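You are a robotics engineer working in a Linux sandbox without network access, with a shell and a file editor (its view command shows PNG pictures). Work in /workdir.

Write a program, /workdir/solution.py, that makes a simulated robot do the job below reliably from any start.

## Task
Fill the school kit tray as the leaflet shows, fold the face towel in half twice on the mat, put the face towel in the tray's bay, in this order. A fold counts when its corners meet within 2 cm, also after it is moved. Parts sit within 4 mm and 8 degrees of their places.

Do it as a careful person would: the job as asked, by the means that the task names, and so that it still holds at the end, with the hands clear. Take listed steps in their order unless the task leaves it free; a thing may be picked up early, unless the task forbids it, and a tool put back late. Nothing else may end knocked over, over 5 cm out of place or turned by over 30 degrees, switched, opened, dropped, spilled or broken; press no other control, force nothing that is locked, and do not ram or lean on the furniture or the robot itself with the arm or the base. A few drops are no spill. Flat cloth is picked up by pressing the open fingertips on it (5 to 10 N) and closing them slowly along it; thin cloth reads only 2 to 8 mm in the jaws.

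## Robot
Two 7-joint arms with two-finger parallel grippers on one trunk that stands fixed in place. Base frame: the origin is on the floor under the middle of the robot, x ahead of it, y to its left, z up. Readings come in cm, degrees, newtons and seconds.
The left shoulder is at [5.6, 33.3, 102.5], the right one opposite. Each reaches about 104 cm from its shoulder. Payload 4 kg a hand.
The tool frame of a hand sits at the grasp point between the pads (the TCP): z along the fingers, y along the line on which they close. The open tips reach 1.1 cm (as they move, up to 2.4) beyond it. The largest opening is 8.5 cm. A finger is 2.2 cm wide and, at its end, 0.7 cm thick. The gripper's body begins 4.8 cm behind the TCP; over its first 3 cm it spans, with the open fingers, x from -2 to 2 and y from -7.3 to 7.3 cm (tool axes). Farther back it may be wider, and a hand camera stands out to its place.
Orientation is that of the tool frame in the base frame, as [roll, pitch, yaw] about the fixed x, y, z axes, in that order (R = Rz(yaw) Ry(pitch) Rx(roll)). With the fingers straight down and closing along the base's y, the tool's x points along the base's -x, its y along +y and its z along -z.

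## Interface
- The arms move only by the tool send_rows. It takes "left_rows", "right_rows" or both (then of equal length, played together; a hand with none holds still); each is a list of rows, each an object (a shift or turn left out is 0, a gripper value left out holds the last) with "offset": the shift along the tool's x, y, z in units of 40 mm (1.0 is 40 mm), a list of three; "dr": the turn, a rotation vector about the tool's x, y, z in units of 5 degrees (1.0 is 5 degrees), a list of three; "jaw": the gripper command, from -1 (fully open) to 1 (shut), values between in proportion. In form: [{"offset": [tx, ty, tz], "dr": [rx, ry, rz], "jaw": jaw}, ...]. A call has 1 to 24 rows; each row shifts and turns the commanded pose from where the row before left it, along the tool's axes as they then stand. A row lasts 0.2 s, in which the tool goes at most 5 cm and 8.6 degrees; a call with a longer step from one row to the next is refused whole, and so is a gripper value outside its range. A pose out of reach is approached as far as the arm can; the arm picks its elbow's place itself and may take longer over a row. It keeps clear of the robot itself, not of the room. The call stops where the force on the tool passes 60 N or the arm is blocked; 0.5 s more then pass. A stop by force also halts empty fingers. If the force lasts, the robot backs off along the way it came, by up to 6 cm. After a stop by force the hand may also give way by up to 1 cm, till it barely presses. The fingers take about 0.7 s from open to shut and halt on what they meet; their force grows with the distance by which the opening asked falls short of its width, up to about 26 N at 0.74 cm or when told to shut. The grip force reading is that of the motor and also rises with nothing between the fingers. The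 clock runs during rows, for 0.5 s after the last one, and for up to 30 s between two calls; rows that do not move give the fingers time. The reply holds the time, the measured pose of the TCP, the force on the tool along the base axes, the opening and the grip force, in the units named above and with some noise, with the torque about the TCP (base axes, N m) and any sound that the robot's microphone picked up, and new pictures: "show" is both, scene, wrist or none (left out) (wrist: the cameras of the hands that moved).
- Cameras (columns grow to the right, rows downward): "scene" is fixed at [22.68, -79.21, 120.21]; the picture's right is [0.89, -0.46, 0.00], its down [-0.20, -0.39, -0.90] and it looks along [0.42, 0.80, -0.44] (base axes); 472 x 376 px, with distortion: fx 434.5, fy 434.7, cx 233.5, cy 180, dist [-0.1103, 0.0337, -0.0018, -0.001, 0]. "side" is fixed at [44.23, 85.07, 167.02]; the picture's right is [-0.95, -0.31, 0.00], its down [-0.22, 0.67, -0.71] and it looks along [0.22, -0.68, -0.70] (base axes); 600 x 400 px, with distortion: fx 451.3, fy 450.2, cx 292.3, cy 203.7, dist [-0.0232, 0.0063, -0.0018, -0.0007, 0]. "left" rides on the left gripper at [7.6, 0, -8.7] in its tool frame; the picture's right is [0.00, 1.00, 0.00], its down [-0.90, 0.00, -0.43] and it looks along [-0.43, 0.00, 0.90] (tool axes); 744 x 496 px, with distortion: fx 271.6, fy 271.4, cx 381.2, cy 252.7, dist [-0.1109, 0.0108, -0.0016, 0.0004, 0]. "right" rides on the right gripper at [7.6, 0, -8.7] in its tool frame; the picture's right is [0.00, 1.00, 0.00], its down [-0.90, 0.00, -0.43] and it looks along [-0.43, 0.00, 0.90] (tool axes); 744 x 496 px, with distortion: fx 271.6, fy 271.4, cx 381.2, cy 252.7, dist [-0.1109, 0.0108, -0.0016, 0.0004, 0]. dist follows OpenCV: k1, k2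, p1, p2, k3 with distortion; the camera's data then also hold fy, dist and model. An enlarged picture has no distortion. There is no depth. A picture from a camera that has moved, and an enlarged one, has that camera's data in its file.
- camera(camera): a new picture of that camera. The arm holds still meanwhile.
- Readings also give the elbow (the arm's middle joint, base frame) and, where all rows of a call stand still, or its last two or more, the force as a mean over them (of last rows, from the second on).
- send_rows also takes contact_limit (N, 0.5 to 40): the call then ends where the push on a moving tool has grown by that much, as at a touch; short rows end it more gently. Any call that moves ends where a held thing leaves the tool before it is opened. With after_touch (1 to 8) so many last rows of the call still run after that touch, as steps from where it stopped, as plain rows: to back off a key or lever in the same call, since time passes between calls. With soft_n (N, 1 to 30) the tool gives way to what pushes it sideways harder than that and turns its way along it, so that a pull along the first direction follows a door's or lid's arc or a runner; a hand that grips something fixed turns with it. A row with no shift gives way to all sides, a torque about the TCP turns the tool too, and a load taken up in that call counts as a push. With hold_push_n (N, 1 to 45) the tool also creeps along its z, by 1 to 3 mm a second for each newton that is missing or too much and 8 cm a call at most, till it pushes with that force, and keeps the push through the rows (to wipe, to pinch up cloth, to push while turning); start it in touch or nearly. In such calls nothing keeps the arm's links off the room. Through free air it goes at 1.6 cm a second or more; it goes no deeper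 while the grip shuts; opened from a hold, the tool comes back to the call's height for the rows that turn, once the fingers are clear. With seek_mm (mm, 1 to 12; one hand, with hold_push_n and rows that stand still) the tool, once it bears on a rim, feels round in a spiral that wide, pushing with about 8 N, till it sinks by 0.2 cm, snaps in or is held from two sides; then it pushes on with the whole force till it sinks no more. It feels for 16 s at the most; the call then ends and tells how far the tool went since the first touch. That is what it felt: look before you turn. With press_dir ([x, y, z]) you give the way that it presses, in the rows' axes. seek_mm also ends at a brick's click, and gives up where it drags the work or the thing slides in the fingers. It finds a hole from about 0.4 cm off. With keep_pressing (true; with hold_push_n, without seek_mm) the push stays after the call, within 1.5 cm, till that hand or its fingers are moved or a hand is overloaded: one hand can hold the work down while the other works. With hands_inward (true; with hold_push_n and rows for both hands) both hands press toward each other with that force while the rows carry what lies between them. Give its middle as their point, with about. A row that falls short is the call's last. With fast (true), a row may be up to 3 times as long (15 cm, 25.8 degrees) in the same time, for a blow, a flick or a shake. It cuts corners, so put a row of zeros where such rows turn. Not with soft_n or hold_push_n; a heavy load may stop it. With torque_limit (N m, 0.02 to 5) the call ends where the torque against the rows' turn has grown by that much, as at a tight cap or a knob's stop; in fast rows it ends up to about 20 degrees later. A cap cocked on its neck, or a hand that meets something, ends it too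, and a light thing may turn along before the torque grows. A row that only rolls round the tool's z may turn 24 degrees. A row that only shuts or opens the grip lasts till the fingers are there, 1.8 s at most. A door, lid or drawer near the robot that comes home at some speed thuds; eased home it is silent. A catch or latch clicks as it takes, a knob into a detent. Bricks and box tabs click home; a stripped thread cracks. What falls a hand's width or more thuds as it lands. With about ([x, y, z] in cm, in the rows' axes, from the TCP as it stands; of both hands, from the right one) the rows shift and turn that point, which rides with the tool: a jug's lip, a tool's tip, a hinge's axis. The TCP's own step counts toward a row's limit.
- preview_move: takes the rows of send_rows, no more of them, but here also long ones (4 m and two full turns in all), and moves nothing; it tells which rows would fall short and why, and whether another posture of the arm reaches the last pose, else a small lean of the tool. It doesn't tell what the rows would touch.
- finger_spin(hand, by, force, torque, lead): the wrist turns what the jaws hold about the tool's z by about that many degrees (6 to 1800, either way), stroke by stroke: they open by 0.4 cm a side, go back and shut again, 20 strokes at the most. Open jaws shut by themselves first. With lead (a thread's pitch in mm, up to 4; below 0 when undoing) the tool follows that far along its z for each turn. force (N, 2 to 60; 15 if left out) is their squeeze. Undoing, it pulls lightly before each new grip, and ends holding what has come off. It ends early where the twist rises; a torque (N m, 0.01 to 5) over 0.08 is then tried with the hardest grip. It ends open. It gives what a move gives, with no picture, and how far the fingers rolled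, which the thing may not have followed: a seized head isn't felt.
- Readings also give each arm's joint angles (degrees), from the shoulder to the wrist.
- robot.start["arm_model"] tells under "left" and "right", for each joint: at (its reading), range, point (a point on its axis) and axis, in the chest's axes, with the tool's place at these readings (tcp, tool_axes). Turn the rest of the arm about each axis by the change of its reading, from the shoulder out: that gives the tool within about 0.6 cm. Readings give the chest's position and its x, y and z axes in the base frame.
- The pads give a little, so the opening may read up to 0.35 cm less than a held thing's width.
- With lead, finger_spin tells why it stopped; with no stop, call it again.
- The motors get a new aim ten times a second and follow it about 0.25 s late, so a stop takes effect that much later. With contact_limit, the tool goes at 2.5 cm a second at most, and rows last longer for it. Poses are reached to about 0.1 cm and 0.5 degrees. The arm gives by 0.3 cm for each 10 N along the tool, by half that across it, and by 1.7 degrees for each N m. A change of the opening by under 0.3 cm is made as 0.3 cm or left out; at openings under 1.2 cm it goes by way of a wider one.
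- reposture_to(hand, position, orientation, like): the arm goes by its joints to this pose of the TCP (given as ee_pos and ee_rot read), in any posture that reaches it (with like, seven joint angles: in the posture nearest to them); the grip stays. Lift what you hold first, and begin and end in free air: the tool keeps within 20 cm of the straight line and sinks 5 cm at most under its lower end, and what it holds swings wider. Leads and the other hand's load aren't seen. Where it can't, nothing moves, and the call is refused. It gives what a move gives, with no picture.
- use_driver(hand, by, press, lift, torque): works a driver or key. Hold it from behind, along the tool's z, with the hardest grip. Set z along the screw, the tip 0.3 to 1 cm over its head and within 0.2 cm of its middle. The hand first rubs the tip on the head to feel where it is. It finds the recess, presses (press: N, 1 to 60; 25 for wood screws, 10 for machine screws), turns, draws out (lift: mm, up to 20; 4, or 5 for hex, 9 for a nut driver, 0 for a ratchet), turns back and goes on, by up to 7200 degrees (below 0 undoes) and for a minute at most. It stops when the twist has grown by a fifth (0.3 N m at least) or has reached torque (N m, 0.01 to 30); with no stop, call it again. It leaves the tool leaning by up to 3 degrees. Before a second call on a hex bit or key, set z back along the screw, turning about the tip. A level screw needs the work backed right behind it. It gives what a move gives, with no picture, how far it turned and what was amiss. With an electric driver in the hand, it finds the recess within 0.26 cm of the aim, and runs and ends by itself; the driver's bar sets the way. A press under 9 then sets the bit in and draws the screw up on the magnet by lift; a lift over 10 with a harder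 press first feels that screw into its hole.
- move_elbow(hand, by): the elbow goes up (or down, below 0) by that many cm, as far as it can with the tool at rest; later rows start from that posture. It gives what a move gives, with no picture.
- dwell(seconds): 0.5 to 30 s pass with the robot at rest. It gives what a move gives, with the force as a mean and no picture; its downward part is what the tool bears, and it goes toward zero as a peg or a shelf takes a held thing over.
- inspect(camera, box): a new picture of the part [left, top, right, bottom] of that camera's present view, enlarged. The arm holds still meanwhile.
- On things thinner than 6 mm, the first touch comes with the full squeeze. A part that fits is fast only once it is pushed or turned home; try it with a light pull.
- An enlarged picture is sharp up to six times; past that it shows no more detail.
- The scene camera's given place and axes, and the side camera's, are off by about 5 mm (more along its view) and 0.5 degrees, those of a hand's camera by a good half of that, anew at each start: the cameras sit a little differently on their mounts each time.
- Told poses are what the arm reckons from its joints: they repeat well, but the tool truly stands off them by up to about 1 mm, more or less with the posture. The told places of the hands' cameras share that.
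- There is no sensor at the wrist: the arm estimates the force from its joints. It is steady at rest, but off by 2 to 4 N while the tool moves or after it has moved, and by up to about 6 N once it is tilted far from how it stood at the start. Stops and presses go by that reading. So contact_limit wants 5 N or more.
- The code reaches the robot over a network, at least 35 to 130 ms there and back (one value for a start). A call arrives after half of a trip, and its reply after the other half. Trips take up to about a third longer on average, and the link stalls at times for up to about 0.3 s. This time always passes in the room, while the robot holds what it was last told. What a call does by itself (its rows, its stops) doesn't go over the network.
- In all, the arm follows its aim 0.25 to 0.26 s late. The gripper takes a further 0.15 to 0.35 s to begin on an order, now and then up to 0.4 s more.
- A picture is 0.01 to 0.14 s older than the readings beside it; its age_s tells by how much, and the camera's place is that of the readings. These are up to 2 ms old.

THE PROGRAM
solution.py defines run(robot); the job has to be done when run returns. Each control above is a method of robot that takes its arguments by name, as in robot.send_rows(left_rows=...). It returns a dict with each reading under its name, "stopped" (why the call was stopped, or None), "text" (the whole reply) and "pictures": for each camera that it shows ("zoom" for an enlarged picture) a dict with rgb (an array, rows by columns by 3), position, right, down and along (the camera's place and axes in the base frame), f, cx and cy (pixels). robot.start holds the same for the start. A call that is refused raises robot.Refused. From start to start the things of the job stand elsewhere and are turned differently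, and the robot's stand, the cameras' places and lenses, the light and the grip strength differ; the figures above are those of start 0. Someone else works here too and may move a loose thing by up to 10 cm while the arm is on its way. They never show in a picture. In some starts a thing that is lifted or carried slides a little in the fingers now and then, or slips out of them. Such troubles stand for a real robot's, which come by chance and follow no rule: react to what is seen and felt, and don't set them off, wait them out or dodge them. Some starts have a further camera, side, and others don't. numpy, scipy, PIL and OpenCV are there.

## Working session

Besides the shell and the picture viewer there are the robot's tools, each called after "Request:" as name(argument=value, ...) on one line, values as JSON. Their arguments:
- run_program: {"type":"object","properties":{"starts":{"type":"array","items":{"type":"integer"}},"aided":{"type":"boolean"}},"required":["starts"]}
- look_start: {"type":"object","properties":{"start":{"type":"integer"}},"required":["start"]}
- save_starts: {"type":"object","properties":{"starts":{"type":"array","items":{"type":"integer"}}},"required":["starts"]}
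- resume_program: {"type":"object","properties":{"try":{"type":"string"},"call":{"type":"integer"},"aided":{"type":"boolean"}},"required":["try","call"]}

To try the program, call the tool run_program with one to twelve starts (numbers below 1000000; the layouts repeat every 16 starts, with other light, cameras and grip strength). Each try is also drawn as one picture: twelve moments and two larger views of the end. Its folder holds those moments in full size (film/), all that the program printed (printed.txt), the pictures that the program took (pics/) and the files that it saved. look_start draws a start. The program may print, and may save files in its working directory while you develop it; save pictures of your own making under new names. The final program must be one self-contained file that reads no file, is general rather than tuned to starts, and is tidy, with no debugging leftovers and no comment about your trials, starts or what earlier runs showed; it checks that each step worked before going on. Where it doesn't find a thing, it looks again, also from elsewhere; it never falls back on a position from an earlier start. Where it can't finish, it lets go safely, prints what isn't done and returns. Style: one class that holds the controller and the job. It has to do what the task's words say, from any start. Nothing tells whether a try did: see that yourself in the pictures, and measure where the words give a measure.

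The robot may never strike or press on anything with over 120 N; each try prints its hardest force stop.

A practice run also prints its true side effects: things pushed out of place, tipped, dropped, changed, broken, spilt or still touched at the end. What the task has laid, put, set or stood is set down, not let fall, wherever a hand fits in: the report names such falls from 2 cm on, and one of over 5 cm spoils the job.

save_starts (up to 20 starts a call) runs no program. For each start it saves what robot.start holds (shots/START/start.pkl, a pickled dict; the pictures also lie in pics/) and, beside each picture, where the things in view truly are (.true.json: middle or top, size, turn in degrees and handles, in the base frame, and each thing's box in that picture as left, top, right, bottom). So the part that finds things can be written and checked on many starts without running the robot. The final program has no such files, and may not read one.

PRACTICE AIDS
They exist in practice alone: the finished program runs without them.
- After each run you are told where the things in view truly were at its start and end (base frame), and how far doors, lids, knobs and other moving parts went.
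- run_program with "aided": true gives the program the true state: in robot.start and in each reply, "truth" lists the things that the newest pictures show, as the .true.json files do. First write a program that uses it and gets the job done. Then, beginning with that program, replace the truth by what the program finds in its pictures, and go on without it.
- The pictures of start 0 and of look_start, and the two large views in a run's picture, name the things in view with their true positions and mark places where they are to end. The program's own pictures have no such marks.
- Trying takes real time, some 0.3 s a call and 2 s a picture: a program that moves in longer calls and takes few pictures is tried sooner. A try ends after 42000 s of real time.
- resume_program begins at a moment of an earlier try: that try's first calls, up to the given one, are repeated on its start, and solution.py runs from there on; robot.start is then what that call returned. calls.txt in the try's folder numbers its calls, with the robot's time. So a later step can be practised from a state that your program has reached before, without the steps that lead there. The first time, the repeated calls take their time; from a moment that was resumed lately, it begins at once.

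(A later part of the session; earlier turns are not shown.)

View /workdir/v/m.png

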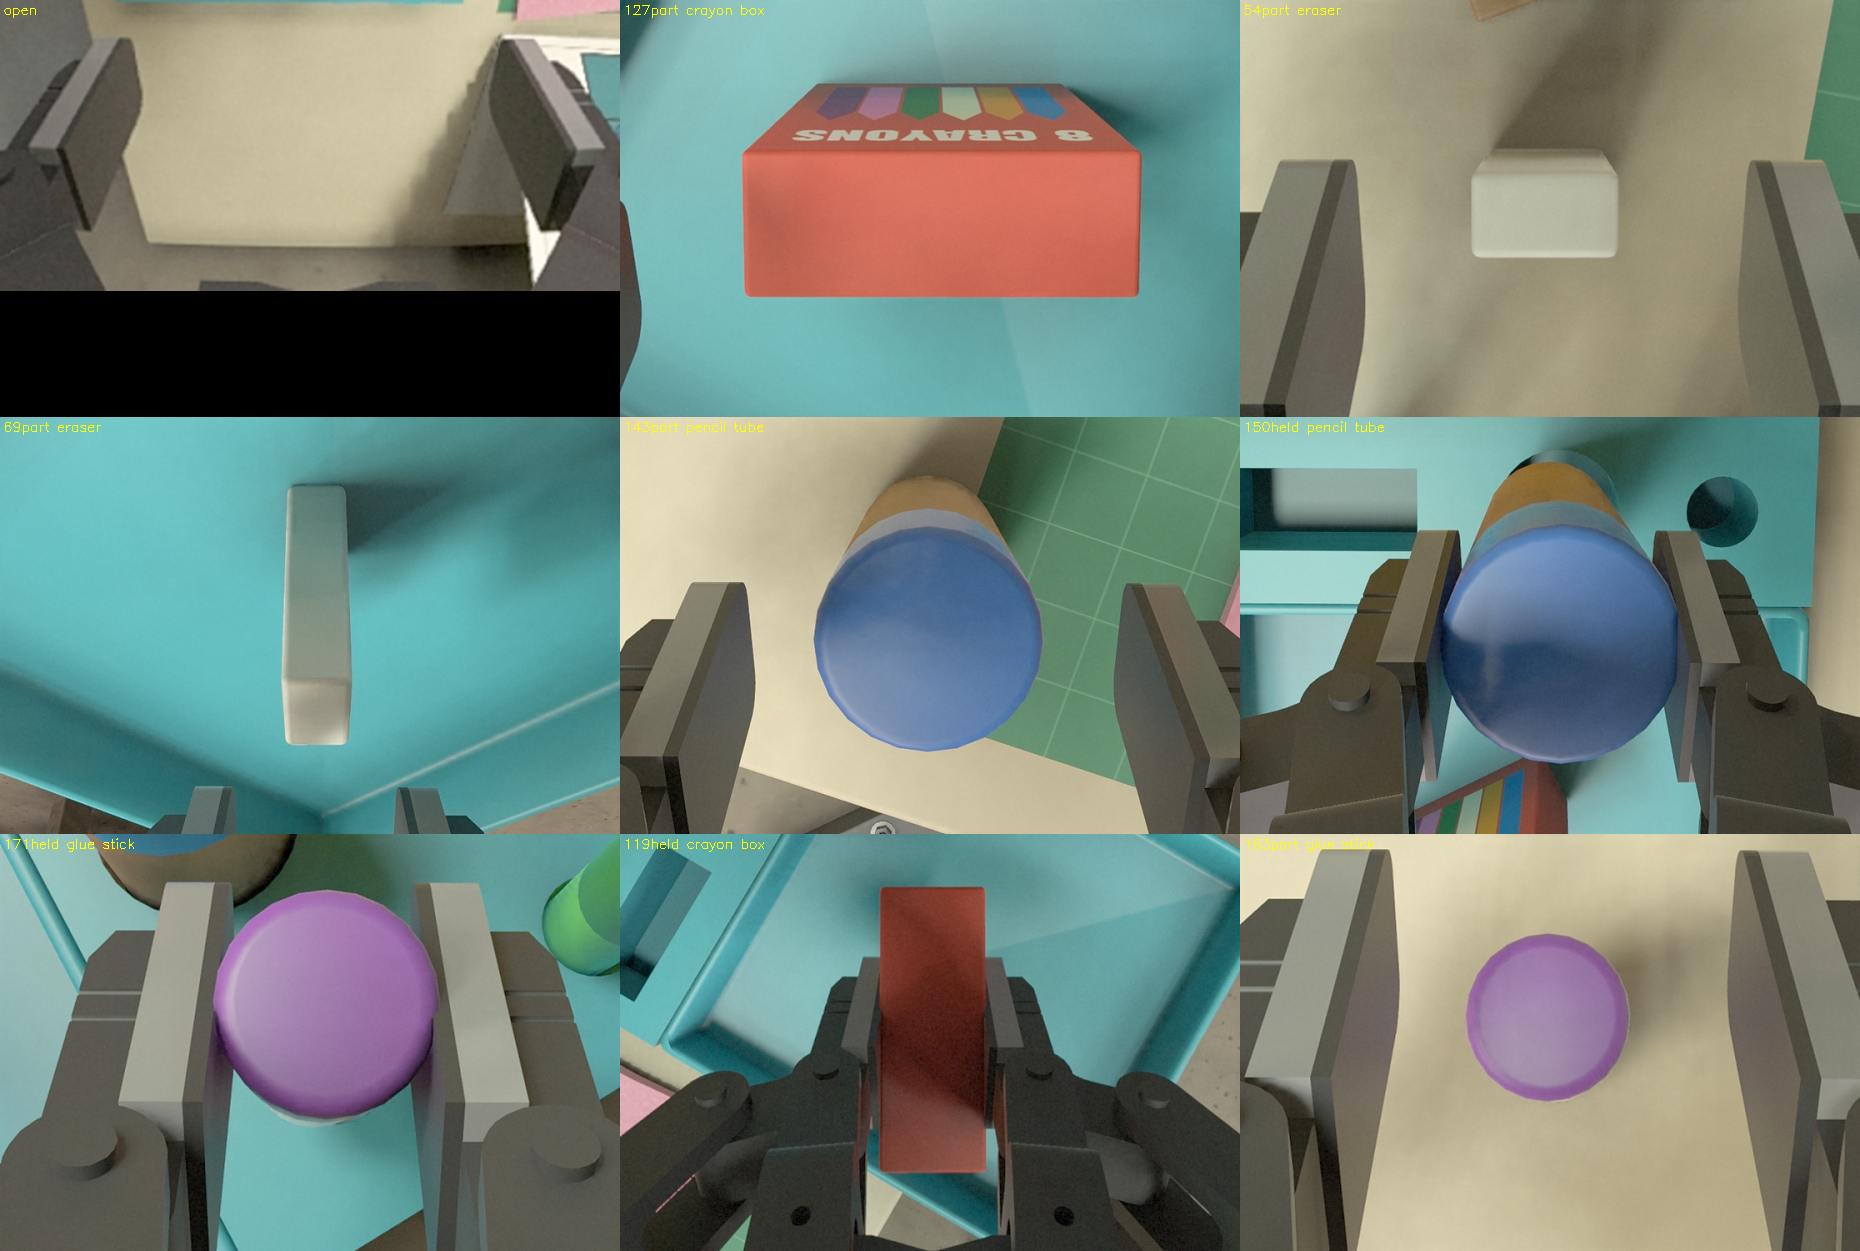

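```bash
cd /workdir; ls; ls src runs; wc -l src/*; cat src/a_head.py
```

```text
base.py
core.py
dump.py
e1.py
geo.py
hand.py
lay.py
mont.py
pics
runs
shots
shots.py
solution.py
src
start0
t.py
tplan.py
tw.py
v
runs:
002_start0
003_start0
004_start0
005_start0
006_start5
007_start1
007_start13
007_start14
007_start5
009_start101
009_start117
009_start21
009_start37
009_start5
009_start53
009_start69
009_start85
010_start101
010_start117
010_start21
010_start37
010_start5
010_start53
010_start69
010_start85
011_start101
011_start117
011_start133
011_start149
011_start165
011_start181
011_start21
011_start37
011_start5
011_start53
011_start69
011_start85
012_start101
012_start117
012_start133
012_start149
012_start165
012_start181
012_start21
012_start37
012_start5
012_start53
012_start69
012_start85
013_start101
013_start117
013_start133
013_start149
013_start165
013_start181
013_start21
013_start37
013_start5
013_start53
013_start69
013_start85
014_start0
015_start0

src:
a_head.py
aid1.py
b_move.py
d_plan.py
dev.py
e_parts.py
x1.py
  193 src/a_head.py
   68 src/aid1.py
  139 src/b_move.py
  130 src/d_plan.py
   43 src/dev.py
  129 src/e_parts.py
   24 src/x1.py
  726 total
"""Fills the school kit tray, folds the face towel twice and lays it in the tray's bay.

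Lengths are in cm and angles in degrees, in the robot's base frame. The frame of the tray, and of
a part that sits in it, has x from the bay toward the sockets, y to the left and z up.
"""
import itertools
from collections import namedtuple

import cv2
import numpy as np
from scipy.spatial.transform import Rotation

X, Y, UP = np.eye(3)
HANDS = ('left', 'right')
SIDE = {'left': 1, 'right': -1}
OTHER = {'left': 'right', 'right': 'left'}
SHOULDER = {'left': np.array([6, 33, 102.5]), 'right': np.array([6, -33, 102.5])}
UPPER_ARM, FOREARM, WRIST = 42.1, 31.4, 30.95
TABLE = 73.0
CLEAR = TABLE + 17.5

TRAY_HEIGHT, BAY_FLOOR, SOCKET_FLOOR = 3.5, .4, .3
BAY = np.array([-5., 0, 0])
SECOND_GRIP = 7.

Part = namedtuple('Part', 'name size round socket')
NOTEBOOK = Part('notebook', (.7, 9.4, 14.6), False, (13.5, 0))
ERASER = Part('eraser', (1.3, 2.2, 5.6), False, (13.2, 7.5))
HIGHLIGHTER = Part('highlighter', (1.6, 1.6, 9.), True, (13.2, -7.4))
CRAYONS = Part('crayon box', (2.3, 6.1, 9.5), False, (8., 5.6))
TUBE = Part('pencil tube', (3.6, 3.6, 10.), True, (8., -2.))
GLUE = Part('glue stick', (2., 2., 8.5), True, (8., -7.1))
LEAFLET_ORDER = (NOTEBOOK, ERASER, HIGHLIGHTER, CRAYONS, TUBE, GLUE)


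class Pose(namedtuple('Pose', 'p R')):
    """A place and a rotation matrix; a @ b chains two poses."""

    def __matmul__(self, other):
        return Pose(self.p + self.R @ other.p, self.R @ other.R)

    def inverse(self):
        return Pose(-self.p @ self.R, self.R.T)

    def shifted(self, by):
        return Pose(self.p + by, self.R)

    def apply(self, points):
        return np.asarray(points, float) @ self.R.T + self.p

    def local(self, points):
        return (np.asarray(points, float) - self.p) @ self.R


# tool: the TCP in the part's frame; skew: by how much the jaws meet the part askew before they shut.
Grip = namedtuple('Grip', 'tool width lean skew cost')
# One hand's share of a part's way: it takes the part at `source` and brings it to `target`.
Leg = namedtuple('Leg', 'hand grip source target')


def ending(legs, target):
    return legs[:-1] + [legs[-1]._replace(target=target)]


def turn(axis, degrees):
    return Rotation.from_rotvec(np.radians(degrees) * np.asarray(axis, float)).as_matrix()


def rz(degrees):
    return turn(UP, degrees)


def place(x=0., y=0., z=0., yaw=0.):
    return Pose(np.array([x, y, z], float), rz(yaw))


def norm(v):
    return np.linalg.norm(v, axis=-1)


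def unit(v):
    return v / np.maximum(norm(v), 1e-9)[..., None]


def flat(v):
    return unit(np.asarray(v, float) * [1, 1, 0])


def at(p, z):
    return np.array([p[0], p[1], z], float)


def heading(v):
    return np.degrees(np.arctan2(v[..., 1], v[..., 0]))


def wrap(angle, period=360.):
    return (angle + period / 2) % period - period / 2


def above(value, limit, scale):
    """A cost that grows with the square of the excess over a limit."""
    return (np.maximum(value - limit, 0) / scale) ** 2


def cheapest(options):
    return min(options, key=lambda option: option[0], default=(np.inf, None))


def tool(azimuth, lean=0.):
    """Fingers down and leaning toward the azimuth, the camera on that side, the jaws closing across."""
    return rz(azimuth) @ turn(Y, -lean) @ np.diag([1., -1, -1])


def jaw(width):
    return float(np.clip(1 - width / 4.25, -1, 1))


def tip(width):
    """How far the fingertips stand beyond the TCP at an opening."""
    return 2.4 - 5.715 * (1 - np.sqrt(1 - ((width / 2 - .52) / 5.715) ** 2))


def hand_boxes(width):
    """The hand at an opening, as boxes in the tool frame: (middles, half sizes)."""
    h, t = width / 2, tip(width)
    knuckle, elbow = h + 3.3, 6.2 + .13 * width
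    finger = [(-1.1, 1.1, h, h + .7, t - 3.75, t), (-1.1, 1.1, h, h + 1.35, t - 4.2, t - .65),
              (-1.95, 1.95, h + .2, h + 1.4, t - 7, t - 3.5), (-1.35, 1.35, h, knuckle, t - 5.7, t - 4.2),
              (-1.35, 1.35, h, max(knuckle, (knuckle + elbow) / 2), t - 7.4, t - 5.7), (-1.35, 1.35, 0, elbow, -9, t - 7.4)]
    body = [(-2, 2, -4.2, 4.2, -10, -4.7), (-3.8, 3.8, -3.8, 3.8, -14, -10), (-5.5, -3.2, -1.5, 1.5, -11.9, -8.2),
            (6.4, 9.6, -1.5, 1.5, -11.4, -8.2), (3, 7, -.8, .8, -12.5, -10), (3, 7.7, -4.6, 4.6, -16.7, -13.5),
            (-4.6, 4.6, -4.6, 4.6, -36, -14)]
    boxes = np.array(finger + [(a, b, -d, -c, e, f) for a, b, c, d, e, f in finger] + body).reshape(-1, 3, 2)
    return boxes.mean(2), np.diff(boxes)[..., 0] / 2


def box_points(low, high, spacing):
    """Points spread over the faces of a box."""
    axes = [np.linspace(a, b, int(np.ceil((b - a) / spacing)) + 1) for a, b in zip(low, high)]
    points = np.stack(np.meshgrid(*axes), -1).reshape(-1, 3)
    return points[((points == low) | (points == high)).any(1)]


def hand_points(width, spacing):
    return np.vstack([box_points(m - s, m + s, spacing) for m, s in zip(*hand_boxes(width))])


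def part_points(part, spacing=1.2):
    a, b, height = part.size
    points = box_points((-a / 2, -b / 2, 0), (a / 2, b / 2, height), spacing)
    if part.round:
        points[:, :2] *= np.minimum(1, a / 2 / np.maximum(norm(points[:, :2]), 1e-6))[:, None]
    return points


def hand_gap(hand_pose, width, points):
    """The least distance between the hand and some points; below zero where they meet."""
    local = hand_pose.local(points)
    local = local[(np.abs(local[:, :2]) < 13).all(1) & (local[:, 2] < 6)]
    if not len(local):
        return 3.
    middles, halves = hand_boxes(width)
    return min(3., (np.abs(local[:, None] - middles) - halves).max(2).min())


def wrist_offset(hand, pose):
    return pose.p - WRIST * pose.R[:, 2] - SHOULDER[hand]


def roll(hand, pose):
    """Roughly the last joint's angle: zero with the camera on the side away from the shoulder."""
    return -heading(flat(wrist_offset(hand, pose)) @ pose.R)


def strain(hand, pose):
    """How near a pose, and the 4 cm over it, come to the arm's limits; infinite beyond them."""
    offset = wrist_offset(hand, pose)
    span = norm(offset)
    if not 28 < span < 72.4 or norm(offset + 4 * UP) > 72.9:
        return np.inf
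    along = offset / span
    cosine = (FOREARM ** 2 + span ** 2 - UPPER_ARM ** 2) / (2 * FOREARM * span)
    forearm = cosine * along - np.sqrt(1 - cosine ** 2) * unit(UP - along[2] * along)
    bend, twist = np.degrees(np.arccos(forearm @ pose.R[:, 2])), abs(roll(hand, pose))
    if bend > 110 or twist > 150:
        return np.inf
    return above(span, 66, 3) + above(-span, -36, 3) + above(bend, 90, 10) + above(twist, 80, 35)


class Failed(Exception):
    """A step did not work."""
```

```bash
cd /workdir; cat src/b_move.py src/d_plan.py
```

```text
class KitPacker:
    """The controller of both arms, and the job."""

    def __init__(self, robot):
        self.robot = robot
        self.state = dict(robot.start)
        self.bench = self.tray = self.stand = None
        self.places = {}
        self.load = {hand: np.zeros((0, 3)) for hand in HANDS}

    # ------------------------------------------------------------------ moving

    def call(self, control, **arguments):
        reply = getattr(self.robot, control)(**arguments)
        self.state.update(reply)
        return reply

    def pose(self, hand):
        return Pose(np.array(self.state[hand + '_ee_pos'], float),
                    Rotation.from_euler('xyz', self.state[hand + '_ee_rot'], degrees=True).as_matrix())

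    def width(self, hand):
        return self.state[hand + '_grip_width']

    def force(self, hand):
        return np.array(self.state[hand + '_contact_force'], float)

    @staticmethod
    def line(hand, start, end, step=4.6):
        """Poses from start to end, a row apart; the tool rolls the way that keeps its last joint in range."""
        axis = np.cross(start.R[:, 2], end.R[:, 2])
        swing = np.degrees(np.arctan2(norm(axis), start.R[:, 2] @ end.R[:, 2]))
        wanted = roll(hand, end) - roll(hand, start)
        twist = wanted + wrap(heading(end.R[:, 0] @ turn(unit(axis), swing) @ start.R) - wanted)
        count = int(max(norm(end.p - start.p) / step, np.hypot(swing, twist) / 7.5)) + 1
        return [Pose(start.p + t * (end.p - start.p), turn(unit(axis), swing * t) @ start.R @ rz(twist * t))
                for t in np.arange(1, count + 1) / count]

    def rows(self, hand, path):
        rows, last = [], self.pose(hand)
        for pose in path:
            change = last.inverse() @ pose
            vector = Rotation.from_matrix(change.R).as_rotvec(degrees=True)
            count = int(max(norm(change.p) / 4.95, norm(vector) / 8.5)) + 1
            for i in range(count):
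                offset = Rotation.from_rotvec(-vector * i / count, degrees=True).apply(change.p / count)
                rows.append({'offset': (offset / 4).tolist(), 'dr': (vector / count / 5).tolist()})
            last = pose
        return rows

    def follow(self, paths, width=None, **options):
        """Plays paths of one or both hands together; tells whether they ran to their end."""
        rows = {hand: self.rows(hand, path) for hand, path in paths.items()}
        count = max(map(len, rows.values()))
        for some in rows.values():
            some += [{} for _ in range(count - len(some))]
            if width is not None:
                some[0]['jaw'] = jaw(width)
        for i in range(0, count, 24):
            reply = self.call('send_rows', **{hand + '_rows': some[i:i + 24] for hand, some in rows.items()}, **options)
            if reply['stopped'] or 'out of reach' in reply['text']:
                return False
        return True

    def move(self, goals, step=4.6, **options):
        return self.follow({hand: self.line(hand, self.pose(hand), goal, step) for hand, goal in goals.items()}, **options)

    def grip(self, hand, width):
        self.call('send_rows', **{hand + '_rows': [{'jaw': jaw(width)}]})

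    def lowest(self, hand, pose):
        """The lowest point of the hand and its load."""
        points = pose.apply(np.vstack([hand_points(self.width(hand), 50.), self.load[hand]]))
        return points[points[:, 2].argmin()]

    def raised(self, hand, pose, level):
        return pose.shifted(max(0., level - self.lowest(hand, pose)[2]) * UP)

    def within_reach(self, hand, pose):
        """Leans a pose about its lowest point till the arm reaches it."""
        for _ in range(40):
            offset = wrist_offset(hand, pose)
            if norm(offset) < 72.6:
                break
            pivot = self.lowest(hand, pose)
            lean = turn(unit(np.cross(offset, offset + SHOULDER[hand] - pivot)), 1.)
            pose = Pose(pivot + lean @ (pose.p - pivot), lean @ pose.R)
        return pose

    def route(self, hand, goal, level=CLEAR):
        """A path straight up, across above everything on the bench, and straight down to the goal."""
        start = self.pose(hand)
        top, over = self.raised(hand, start, level), self.raised(hand, goal, level)
        path = self.line(hand, start, top, 3.) + [self.raised(hand, pose, level) for pose in self.line(hand, top, over)]
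        path += self.line(hand, over, over) + self.line(hand, over, goal, 3.)
        return [self.within_reach(hand, pose) for pose in path[:-1]] + [goal]

    def travel(self, hand, goal, width=None):
        """Takes a hand to a pose over the top of everything, in another posture of the arm if need be."""
        if self.follow({hand: self.route(hand, goal)}, width=width):
            return
        for pose in (self.pose(hand), goal):
            high = self.within_reach(hand, self.raised(hand, pose, CLEAR + 5))
            if pose is goal:
                self.reposture(hand, high)
            else:
                self.move({hand: high})
        if not self.follow({hand: self.route(hand, goal)}, width=width):
            raise Failed('the %s arm cannot get there' % hand)

    def reposture(self, hand, pose):
        """Goes by the joints to a pose, with the elbow up and the wrist unwound."""
        like = [-SIDE[hand] * heading(wrist_offset(hand, pose)), 45, 0, 70, 0, 45, SIDE[hand] * roll(hand, pose)]
        try:
            self.call('reposture_to', hand=hand, position=pose.p.tolist(), like=[float(angle) for angle in like],
                      orientation=Rotation.from_matrix(pose.R).as_euler('xyz', degrees=True).tolist())
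        except self.robot.Refused:
            pass

    def elbow_up(self, hand, slack):
        along = unit(wrist_offset(hand, self.pose(hand)))
        elbow = np.array(self.state[hand + '_elbow']) - SHOULDER[hand]
        centre = (elbow @ along) * along
        gain = centre[2] + norm(elbow - centre) * norm(along[:2]) - elbow[2]
        if gain > slack:
            try:
                self.call('move_elbow', hand=hand, by=float(gain - .5))
            except self.robot.Refused:
                pass

    @staticmethod
    def rest_pose(hand):
        return Pose(np.array([43, 52 * SIDE[hand], 100.]), tool(0, 10))

    def park(self, hand):
        if norm(self.pose(hand).p - self.rest_pose(hand).p) > 2:
            self.travel(hand, self.rest_pose(hand))
            self.elbow_up(hand, 6)

    # ------------------------------------------------------------------ choosing grips

    def seat(self, part, tray=None):
        return (tray or self.tray) @ place(*part.socket, SOCKET_FLOOR)

    def obstacles(self, tray, places, without):
        """What a hand has to keep clear of, as (points, wanted gap) for each thing."""
        rim = box_points((-15, -10, 0), (5, 10, TRAY_HEIGHT), 1.)
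        rim = rim[(rim[:, 2] == TRAY_HEIGHT) & (np.abs(rim[:, :2] - BAY[:2]).max(1) > 9.5)]
        block = box_points((5, -10, TRAY_HEIGHT), (15, 10, TRAY_HEIGHT), 1.)
        leaflet = box_points((0, 11, 0), (0, 56, 29), 2.5) @ turn(Y, 30).T + 21.5 * X
        cabinet = box_points((-2, -40, 0), (30, -24, 50), 3.)
        things = [(tray.apply(rim), .8), (tray.apply(block), .3), (self.bench.apply(leaflet), 2.), (self.bench.apply(cabinet), 3.)]
        if self.stand is not None:
            things.append((self.stand.apply(box_points((-2.2, -5.3, 0), (2.2, 5.3, 3.3), 1.)), 1.2))
        return things + [(pose.apply(part_points(part)), 1.2) for part, pose in places.items() if part is not without]

    @staticmethod
    def grips(part):
        """The ways to hold an upright part by its upper end."""
        found = []
        depths = (1.9,) if part is ERASER else (3.,) if part is NOTEBOOK else (3.2, 2.2)
        sides = (0,) if part.round else (90, 270) if part is NOTEBOOK else (0, 90, 180, 270)
        for azimuth, lean, depth in itertools.product(sides, (-45, -30, -15, 0, 10, 20, 27, 35, 42, 50, 60), depths):
            width, R = part.size[azimuth % 180 == 0], tool(azimuth, lean)
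            ends = (part.size[2] - depth + 1.1 * abs(R[2, 0])) * UP + 1.2 * R[:, 2] * [1, 1, 0]
            for aside in (-2.9, 2.9) if part is NOTEBOOK else (0,):
                if aside * R[1, 2] <= 1e-6:
                    pose = Pose(ends + aside * Y - tip(width) * R[:, 2], R)
                    cost = (lean / 40) ** 2 + 2 * (depths[0] - depth) + width / 3
                    skews = (0, -1, 1, -1.6, 1.6) if part is NOTEBOOK else (0,)
                    found += [Grip(pose, width, lean, skew, cost + 10 * abs(skew)) for skew in skews]
        return found

    @staticmethod
    def taking_pose(source, grip):
        """Where the hand goes to take a part; a skew grip leans toward one face to gain reach."""
        pose = source @ grip.tool
        toward = grip.skew * np.sign(grip.tool.R[1, 2])
        return Pose(pose.p, source.R @ rz(7 * toward) @ turn(Y, -3 * grip.skew) @ grip.tool.R) if grip.skew else pose

    @staticmethod
    def opening(grip, taking):
        return min(8.5, grip.width + (1.6 if taking else .7))

    def grip_cost(self, hand, grip, where, things, taking):
        """How awkward and how tight it is for a hand to take or leave a part at a pose."""
        pose = self.taking_pose(where, grip) if taking else where @ grip.tool
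        cost, width = strain(hand, pose), self.opening(grip, taking)
        if cost == np.inf:
            return cost
        middles, halves = hand_boxes(width)
        if (pose.apply(middles)[:, 2] - halves @ np.abs(pose.R[2])).min() < TABLE + .1:
            return np.inf
        for points, wanted in things:
            gap = hand_gap(pose, width, points)
            cost += 8 * above(-gap, -wanted, wanted) + 100 * (gap < .15)
        return cost

    @staticmethod
    def alike(part, pose):
        """The poses in which a part looks and fits the same."""
        turns = range(0, 360, 15) if part.round else (0, 180) if part is CRAYONS else (0,)
        return [pose @ place(yaw=angle) for angle in turns]

    def best_ends(self, part, holds, pose, things, taking):
        """For each hold (hand, grip) that works, the best of a part's like poses: {number: (cost, pose)}."""
        ends = {i: cheapest((self.grip_cost(*hold, where, things, taking), where) for where in self.alike(part, pose))
                for i, hold in enumerate(holds) if taking or not hold[1].skew}
        return {i: end for i, end in ends.items() if end[0] < np.inf}

    def plan(self, part, tray, places):
        """The best way for a part to its socket, as (cost, legs), with as few changes of grip as will do."""
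        things = self.obstacles(tray, places, part)
        holds = list(itertools.product(HANDS, self.grips(part)))
        leaves = self.best_ends(part, holds, self.seat(part, tray), things, False)
        ways = {i: (cost + holds[i][1].cost, [Leg(*holds[i], where, None)])
                for i, (cost, where) in self.best_ends(part, holds, places[part], things, True).items()}
        best = np.inf, None
        for good_enough in (8, 30, np.inf):
            best = cheapest([best] + [(cost + leaves[i][0] + above(abs(holds[i][1].lean - 8), 12, 10), ending(legs, leaves[i][1]))
                                      for i, (cost, legs) in ways.items() if i in leaves])
            if best[0] <= good_enough:
                return best
            ways = self.handovers(ways, holds) if part is NOTEBOOK else self.stopovers(ways, holds, part, tray, things)

    def stopovers(self, ways, holds, part, tray, things):
        """Carries ways on by standing the part in the bay, or on a free spot of the bench, and taking it anew."""
        everything = np.vstack([points for points, _ in things])
        free = [spot for spot in (self.bench @ place(u, v) for v in (57, 64, 72, 80) for u in (-13, -6))
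                if norm(everything[:, :2] - spot.p[:2]).min() > 6.5]
        spots = [(0, tray @ place(-4, 1.5, BAY_FLOOR))] + [(3, spot) for spot in free[:1]]
        longer = {}
        for (extra, spot), yaw in itertools.product(spots, (0,) if part.round else range(0, 180 if part is CRAYONS else 360, 15)):
            near = [thing for thing in things if norm(thing[0] - spot.p).min() < 22]
            stops = self.alike(part, spot @ place(yaw=yaw))
            arrival = np.inf, None
            for (cost, legs), stop in itertools.product(sorted(ways.values(), key=lambda way: way[0]), stops):
                if cost < arrival[0]:
                    arrival = cheapest([arrival, (cost + self.grip_cost(*legs[-1][:2], stop, near, False), ending(legs, stop))])
            for (i, (hand, grip)), stop in itertools.product(enumerate(holds), stops):
                cost, known = arrival[0] + extra + SECOND_GRIP + grip.cost, longer.get(i, (np.inf,))[0]
                if cost < known:
                    cost += self.grip_cost(hand, grip, stop, near, True)
                    if cost < known:
                        longer[i] = cost, arrival[1] + [Leg(hand, grip, stop, None)]
        return longer

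    @staticmethod
    def handovers(ways, holds):
        """Carries ways on by passing the notebook from hand to hand in the air."""
        meetings = [place(52, 0, TABLE + 8, yaw) for yaw in range(0, 360, 15)]
        strains = np.array([[strain(hand, meeting @ grip.tool) for meeting in meetings] for hand, grip in holds])
        across = np.array([meeting.R[1] for meeting in meetings])
        longer = {}
        for i, (cost, legs) in sorted(ways.items(), key=lambda item: item[1][0]):
            giver, first = holds[i]
            points = first.tool.apply(hand_points(first.width, 2.5))
            for j, (taker, second) in enumerate(holds):
                apart = across @ (second.tool.R[:, 2] - first.tool.R[:, 2]) * SIDE[giver]
                effort = cost + SECOND_GRIP + second.cost + strains[i] + strains[j] + above(-apart, -.8, .25)
                known = longer.get(j, (np.inf,))[0]
                if giver == taker or second.skew or effort.min() >= known:
                    continue
                gap = min(hand_gap(second.tool.shifted(-back * second.tool.R[:, 2]), 3.5, points) for back in (0, 3, 6))
                total, meeting = effort.min() + above(-gap, -2.5, 1), meetings[effort.argmin()]
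                if gap > 1 and total < known:
                    longer[j] = total, ending(legs, meeting) + [Leg(taker, second, meeting, None)]
        return longer
```

```bash
cd /workdir; cat src/e_parts.py src/dev.py src/aid1.py shots.py
```

```text
    # ------------------------------------------------------------------ filling the tray

    def shift_tray(self, goal):
        """Slides the tray to a pose, holding the front wall of its bay."""
        def wall(tray, side):
            return tray @ Pose(np.array([-14.8, 0, 1.4 + tip(0)]), tool(90 * side))

        _, (hand, side) = cheapest((strain(hand, wall(self.tray, side)) + strain(hand, wall(goal, side)), (hand, side))
                                   for hand in HANDS for side in (-1, 1))
        self.park(OTHER[hand])
        for _ in range(4):
            self.travel(hand, wall(self.tray, side).shifted(9 * UP), width=2.6)
            self.measure_tray(hand)
            if norm(self.tray.p - goal.p) < 1.5 and abs(wrap(heading(self.tray.R[:, 0]) - heading(goal.R[:, 0]))) < 5:
                return
            self.move({hand: wall(self.tray, side).shifted(3 * UP)})
            if not self.move({hand: wall(self.tray, side)}, contact_limit=12):
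                continue
            self.grip(hand, 0)
            if self.width(hand) > .1:
                self.move({hand: wall(goal, side)}, step=1.)
                self.tray = goal
            self.grip(hand, 2.6)
        raise Failed('the tray does not slide')

    def hover(self, hand, pose):
        """A pose right over another, from which the hand looks without touching anything."""
        tops = [where.apply(part_points(part, 50.))[:, 2].max() for part, where in self.places.items()
                if norm((where.p - pose.p)[:2]) < 17]
        return self.raised(hand, pose.shifted(2 * UP), max(tops + [TABLE + 6]) + 1.5)

    def take(self, part, leg):
        """Looks at a part from close by, takes it and lifts it off; returns the leg with the grip as taken."""
        hand, grip = leg.hand, leg.grip
        likeness = self.places[part].inverse() @ leg.source
        self.travel(hand, self.hover(hand, self.taking_pose(leg.source, grip)), width=self.opening(grip, True))
        self.measure_part(part, hand)
        goal = self.taking_pose(self.places[part] @ likeness, grip)
        over = goal.shifted(3.6 * UP)
        here = self.pose(hand)
        level = Pose(at(goal.p, here.p[2]), goal.R)
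        self.follow({hand: self.line(hand, here, level, 1.) + self.line(hand, level, over, 2.)})
        if not self.move({hand: goal}, contact_limit=12):
            raise Failed('the hand met something on its way to the ' + part.name)
        self.grip(hand, grip.width - .7)
        if abs(self.width(hand) - grip.width + .15) > .45:
            self.grip(hand, self.opening(grip, True))
            raise Failed('the jaws missed the ' + part.name)
        del self.places[part]
        self.load[hand] = grip.tool.local(part_points(part, 50.))
        self.move({hand: self.pose(hand).shifted((4 if part is NOTEBOOK else 1.5) * UP)}, step=.8)

    def let_go(self, part, hand, grip):
        self.places[part] = self.pose(hand) @ grip.tool.inverse()
        self.load[hand] = np.zeros((0, 3))
        self.grip(hand, self.opening(grip, False))
        self.move({hand: self.pose(hand).shifted(3.6 * UP)}, step=1.2)

    def stand_down(self, part, leg):
        """Stands the held part upright on a level surface."""
        hand = leg.hand
        self.travel(hand, (leg.target @ leg.grip.tool).shifted(4.5 * UP))
        grip = self.measure_held(part, hand, leg.grip)
        goal = leg.target @ grip.tool
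        self.move({hand: goal.shifted(.7 * UP)}, step=1.5)
        self.move({hand: goal.shifted(.03 * UP)}, step=.2, contact_limit=8)
        self.let_go(part, hand, grip)

    def pass_on(self, part, leg, following):
        """Passes the held notebook to the other hand."""
        giver, taker = leg.hand, following.hand
        self.travel(giver, leg.target @ leg.grip.tool)
        grip = self.measure_held(part, giver, leg.grip)
        self.move({giver: leg.target @ grip.tool})
        goal = self.pose(giver) @ grip.tool.inverse() @ following.grip.tool
        back = goal.shifted(-6 * goal.R[:, 2])
        self.travel(taker, back.shifted(-8 * SIDE[giver] * Y), width=3.)
        if not (self.move({taker: back}, step=2.) and self.move({taker: goal}, contact_limit=12)):
            raise Failed('the hands do not meet')
        self.grip(taker, 0)
        if self.width(taker) < .25:
            raise Failed('the jaws missed the ' + part.name)
        self.load[taker], self.load[giver] = following.grip.tool.local(part_points(part, 50.)), np.zeros((0, 3))
        self.grip(giver, 3.)
        here = self.pose(giver)
        clear = here.shifted(-6 * here.R[:, 2])
        self.follow({giver: self.line(giver, here, clear, 1.5) + self.line(giver, clear, clear.shifted(8 * SIDE[giver] * Y))})

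    def settle(self, hand, goal, grip):
        """Moves to a pose, and corrects till the foot of the held part is where that puts it."""
        foot = grip.tool.inverse()
        for _ in range(3):
            self.move({hand: goal}, step=1.)
            if norm((self.pose(hand) @ foot).p - (goal @ foot).p) < .04:
                break

    def insert(self, part, leg):
        """Lowers the held part into its socket."""
        hand, grip = leg.hand, leg.grip
        likeness = self.seat(part).inverse() @ leg.target
        depth = TRAY_HEIGHT - SOCKET_FLOOR
        self.travel(hand, (leg.target @ grip.tool).shifted((depth + 2.5) * UP))
        grip = self.measure_held(part, hand, grip)
        self.measure_tray(hand, part)
        goal = self.seat(part) @ likeness @ grip.tool
        self.settle(hand, goal.shifted((depth + .4) * UP), grip)
        before = self.force(hand)[2]
        self.move({hand: goal.shifted((depth - .4) * UP)}, step=.2)
        if self.force(hand)[2] - before > 5:
            self.call('send_rows', **{hand + '_rows': [{}] * 3}, hold_push_n=8, seek_mm=5, press_dir=(-goal.R[2]).tolist())
            goal = Pose(at(self.pose(hand).p, goal.p[2]), goal.R)
        self.move({hand: goal.shifted(.15 * UP)}, step=.5, contact_limit=10)
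        self.let_go(part, hand, grip)

    def put_in(self, part):
        _, legs = self.plan(part, self.tray, self.places)
        if legs is None:
            raise Failed('no hand can take the ' + part.name)
        for i, leg in enumerate(legs):
            self.park(OTHER[leg.hand])
            if not len(self.load[leg.hand]):
                self.take(part, leg)
            if leg is legs[-1]:
                self.insert(part, leg)
            elif part is NOTEBOOK:
                self.pass_on(part, leg, legs[i + 1])
            else:
                self.stand_down(part, leg)


import pickle, time, builtins
np.set_printoptions(suppress=True, precision=2, linewidth=220)
_log = open('log.txt', 'w')
def log(*a): builtins.print(*a, file=_log, flush=True)
TRUE = {NOTEBOOK: 'yellow squared notebook', ERASER: 'eraser', HIGHLIGHTER: 'highlighter', CRAYONS: 'crayon box', TUBE: 'pencil tube', GLUE: 'glue stick'}
def txt(pose): return '%s yaw %.1f tilt %.1f' % (pose.p, heading(pose.R[:, 0]), np.degrees(np.arccos(min(1, pose.R[2, 2]))))
class Logged(KitPacker):
    n = 0; tag = ''
    def __init__(self, robot):
        super().__init__(robot); self.shots = []; self.t0 = time.time(); self.known = {}; self.note(robot.start)
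    def note(self, r):
        for t in r.get('truth', []): self.known[t['name']] = t
    def call(self, control, **a):
        self.n += 1
        try: r = super().call(control, **a)
        except self.robot.Refused as e:
            log(self.n, control, 'REFUSED', e); raise
        self.note(r)
        extra = [l for l in r['text'].split('\n') if not l.startswith(('left_', 'right_', 'time', 'chest', 'truth')) and 'joints allow' not in l]
        for h in HANDS:
            if h + '_rows' in a or a.get('hand') == h:
                s = self.state
                log(self.n, 't%.0f' % s['time'], control[:4], len(a.get(h + '_rows', [])), h[0].upper(), self.pose(h).p, 'F', s[h + '_contact_force'], 'w', s[h + '_grip_width'], s[h + '_grip_force'], 'q', np.round(s[h + '_joint angles']).astype(int).tolist(), r['stopped'] or '', *extra)
        for cam, p in (r.get('pictures') or {}).items():
            self.shots.append(dict(n=self.n, cam=cam, of=a.get('camera', cam), box=a.get('box'), tag=self.tag, pic={k: v for k, v in p.items() if k != 'rgb'}, truth=r.get('truth'),
                                   poses={h: tuple(self.pose(h)) for h in HANDS}, widths={h: self.width(h) for h in HANDS}, tray=self.tray and tuple(self.tray),
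                                   places={q.name: tuple(v) for q, v in self.places.items()}, extra=getattr(self, 'extra', None)))
            pickle.dump(self.shots, open('shots.pkl', 'wb'))
            log(self.n, 'picture', cam, self.tag)
        return r
    def follow(self, paths, **k):
        ok = super().follow(paths, **k)
        for h, p in paths.items():
            e = p[-1].inverse() @ self.pose(h)
            a = Rotation.from_matrix(e.R).as_rotvec(degrees=True) @ p[-1].R.T
            log('      err', self.pose(h).p - p[-1].p, a)
        return ok
    def plan(self, part, tray, places):
        c, legs = super().plan(part, tray, places)
        log('PLAN', part.name, '%.0f' % c, ' + '.join('%s lean %d az %d->%d skew %g' % (l.hand, l.grip.lean, heading((l.source @ l.grip.tool).R[:, 1]) + 90, heading((l.target @ l.grip.tool).R[:, 1]) + 90, l.grip.skew) for l in legs or []))
        return c, legs
class Aided(Logged):
    def zoom(self, hand, points, margin=12):
        p = self.robot.start['pictures'][hand]
        c = (self.pose(hand).local(points) - [7.6, 0, -8.7]) @ np.array([[0, 1, 0], [-.9, 0, -.43], [-.43, 0, .9]]).T
        n = c[:, :2] / c[:, 2:]; r2 = (n * n).sum(1)[:, None]; uv = n * (1 + p['dist'][0] * r2 + p['dist'][1] * r2 * r2) * p['f'] + [p['cx'], p['cy']]
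        lo, hi = uv.min(0) - margin, uv.max(0) + margin; half = min(330, max(62, (hi - lo)[0] / 2, (hi - lo)[1] * .75)); hv = half / 1.5
        u = np.clip((lo + hi)[0] / 2, half, 744 - half); v = np.clip((lo + hi)[1] / 2, hv, 496 - hv)
        self.call('inspect', camera=hand, box=[int(u - half), int(v - hv), int(u + half), int(v + hv)])
    def true_pose(self, part):
        t = self.known[TRUE[part]]
        return place(*t['centre'][:2], t['centre'][2] - part.size[2] / 2, t['yaw'] + 90)
    def true_tray(self):
        b = self.known["tray's bay"]; return place(*b['top'][:2], TABLE, b['yaw'] + 90) @ place(5)
    def measure_tray(self, hand, part=None):
        self.tag = 'tray ' + (part.name if part else '')
        if part: self.zoom(hand, self.tray.apply([[5, -10, 3.5], [15, -10, 3.5], [15, 10, 3.5], [5, 10, 3.5]]))
        else: self.call('camera', camera=hand)
        self.tray = self.true_tray(); log('   tray', txt(self.tray))
    def measure_part(self, part, hand):
        self.tag = 'part ' + part.name
        self.call('camera', camera=hand)
        self.zoom(hand, self.places[part].apply(part_points(part, 50.)), 25)
        old = self.places[part]; new = self.true_pose(part); log('   ', part.name, txt(old), '->', txt(new), self.known[TRUE[part]])
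        d = wrap(heading(new.R[:, 0]) - heading(old.R[:, 0]), 180)
        self.places[part] = Pose(at(new.p, new.p[2]), rz(heading(old.R[:, 0]) + (0 if part.round else d)))
        if norm(new.p - old.p) > 2: self.places[part] = new; raise Failed('moved')
    def measure_held(self, part, hand, grip):
        self.tag = 'held ' + part.name; self.extra = tuple(grip.tool)
        where = self.pose(hand) @ grip.tool.inverse()
        self.call('camera', camera=hand)
        self.zoom(hand, where.apply(part_points(part, 50.)), 25)
        t = self.known[TRUE[part]]; d = np.array(t['centre']) - where.apply([0, 0, part.size[2] / 2])
        log('   HELD', part.name, 'off', d, 'tool', d @ self.pose(hand).R, 'tilt', t['tilt'], 'yaw', wrap(t['yaw'] + 90 - heading(where.R[:, 0]), 180), 'w', self.width(hand))
        if self.width(hand) < grip.width - .5: raise Failed('lost')
        if norm(d) > .15: return grip._replace(tool=where.shifted(d).inverse() @ self.pose(hand))
        return grip
    def survey(self):
        for v in (56, 74):
            self.travel('left', self.within_reach('left', self.bench @ Pose(np.array([-16, v, 25.]), tool(0, 28))))
            self.tag = 'survey'; self.call('camera', camera='left')
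        self.places.update({p: self.true_pose(p) for p in LEAFLET_ORDER})
    def go(self):
        self.move({h: Pose(np.array([46, 28 * SIDE[h], 107.]), tool(0, 25)) for h in HANDS})
        for h in HANDS:
            self.elbow_up(h, 4); self.tag = 'first'; self.call('camera', camera=h)
        self.bench = self.tray = self.true_tray()
        self.survey(); self.stand = self.places[NOTEBOOK].shifted(-.3 * UP)
        self.shift_tray(self.bench @ place(-11))
        for part in LEAFLET_ORDER:
            for k in range(2):
                try:
                    self.put_in(part); break
                except Failed as e:
                    log('FAILED', e); print('failed', e)
                    if str(e) != 'moved':
                        for h in HANDS:
                            if len(self.load[h]): self.grip(h, 8); self.load[h] = np.zeros((0, 3))
                        break
            h = min(HANDS, key=lambda h: norm(self.pose(h).p - self.tray.p))
            self.tag = 'after ' + part.name
            self.travel(h, self.within_reach(h, self.raised(h, self.pose(h), CLEAR))); self.call('camera', camera=h)
            t = self.known[TRUE[part]]; self.tray = self.true_tray(); e = self.seat(part).local(t['centre']) - [0, 0, part.size[2] / 2]
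            log('RESULT', part.name, e, t['tilt'], t['yaw']); print(part.name[:2], e.round(1), end=' ')
        self.shift_tray(self.bench)
        for h in HANDS: self.park(h)
        print('calls', self.n, 'sim', self.state['time'], 'real', round(time.time() - self.t0))
def run(robot):
    Aided(robot).go()
import pickle,glob,cv2,numpy as np,os
def shots(run,rgb=True):
    S=pickle.load(open(run+'/shots.pkl','rb')); F=[f for f in sorted(glob.glob(run+'/pics/*.png')) if not os.path.basename(f).startswith('000_')]
    for s,f in zip(S,F):
        assert s['cam'] in f,(s['cam'],f); s['file']=f
    return S[:len(F)]
def pic(s):
    return dict(s['pic'],rgb=cv2.imread(s['file'])[:,:,::-1].copy())
def sheet(ims,nc,w,out='v/m.png'):
    o=[]
    for im,t in ims:
        im=cv2.resize(im,(w,int(round(w*im.shape[0]/im.shape[1]))),interpolation=cv2.INTER_AREA).copy(); cv2.putText(im,t,(3,14),0,0.45,(255,255,0),1); o.append(im)
    h=max(i.shape[0] for i in o); o=[np.pad(i,((0,h-i.shape[0]),(0,0),(0,0))) for i in o]
    while len(o)%nc:o.append(np.zeros_like(o[0]))
    cv2.imwrite(out,np.vstack([np.hstack(o[i:i+nc]) for i in range(0,len(o),nc)])[:,:,::-1])
if __name__=='__main__':
    import sys
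    S={s['n']:s for s in shots(sys.argv[1])}
    sheet([(pic(S[int(n)])['rgb'],'%s %s'%(n,S[int(n)]['tag'])) for n in sys.argv[4:]],int(sys.argv[2]),int(sys.argv[3]))
```

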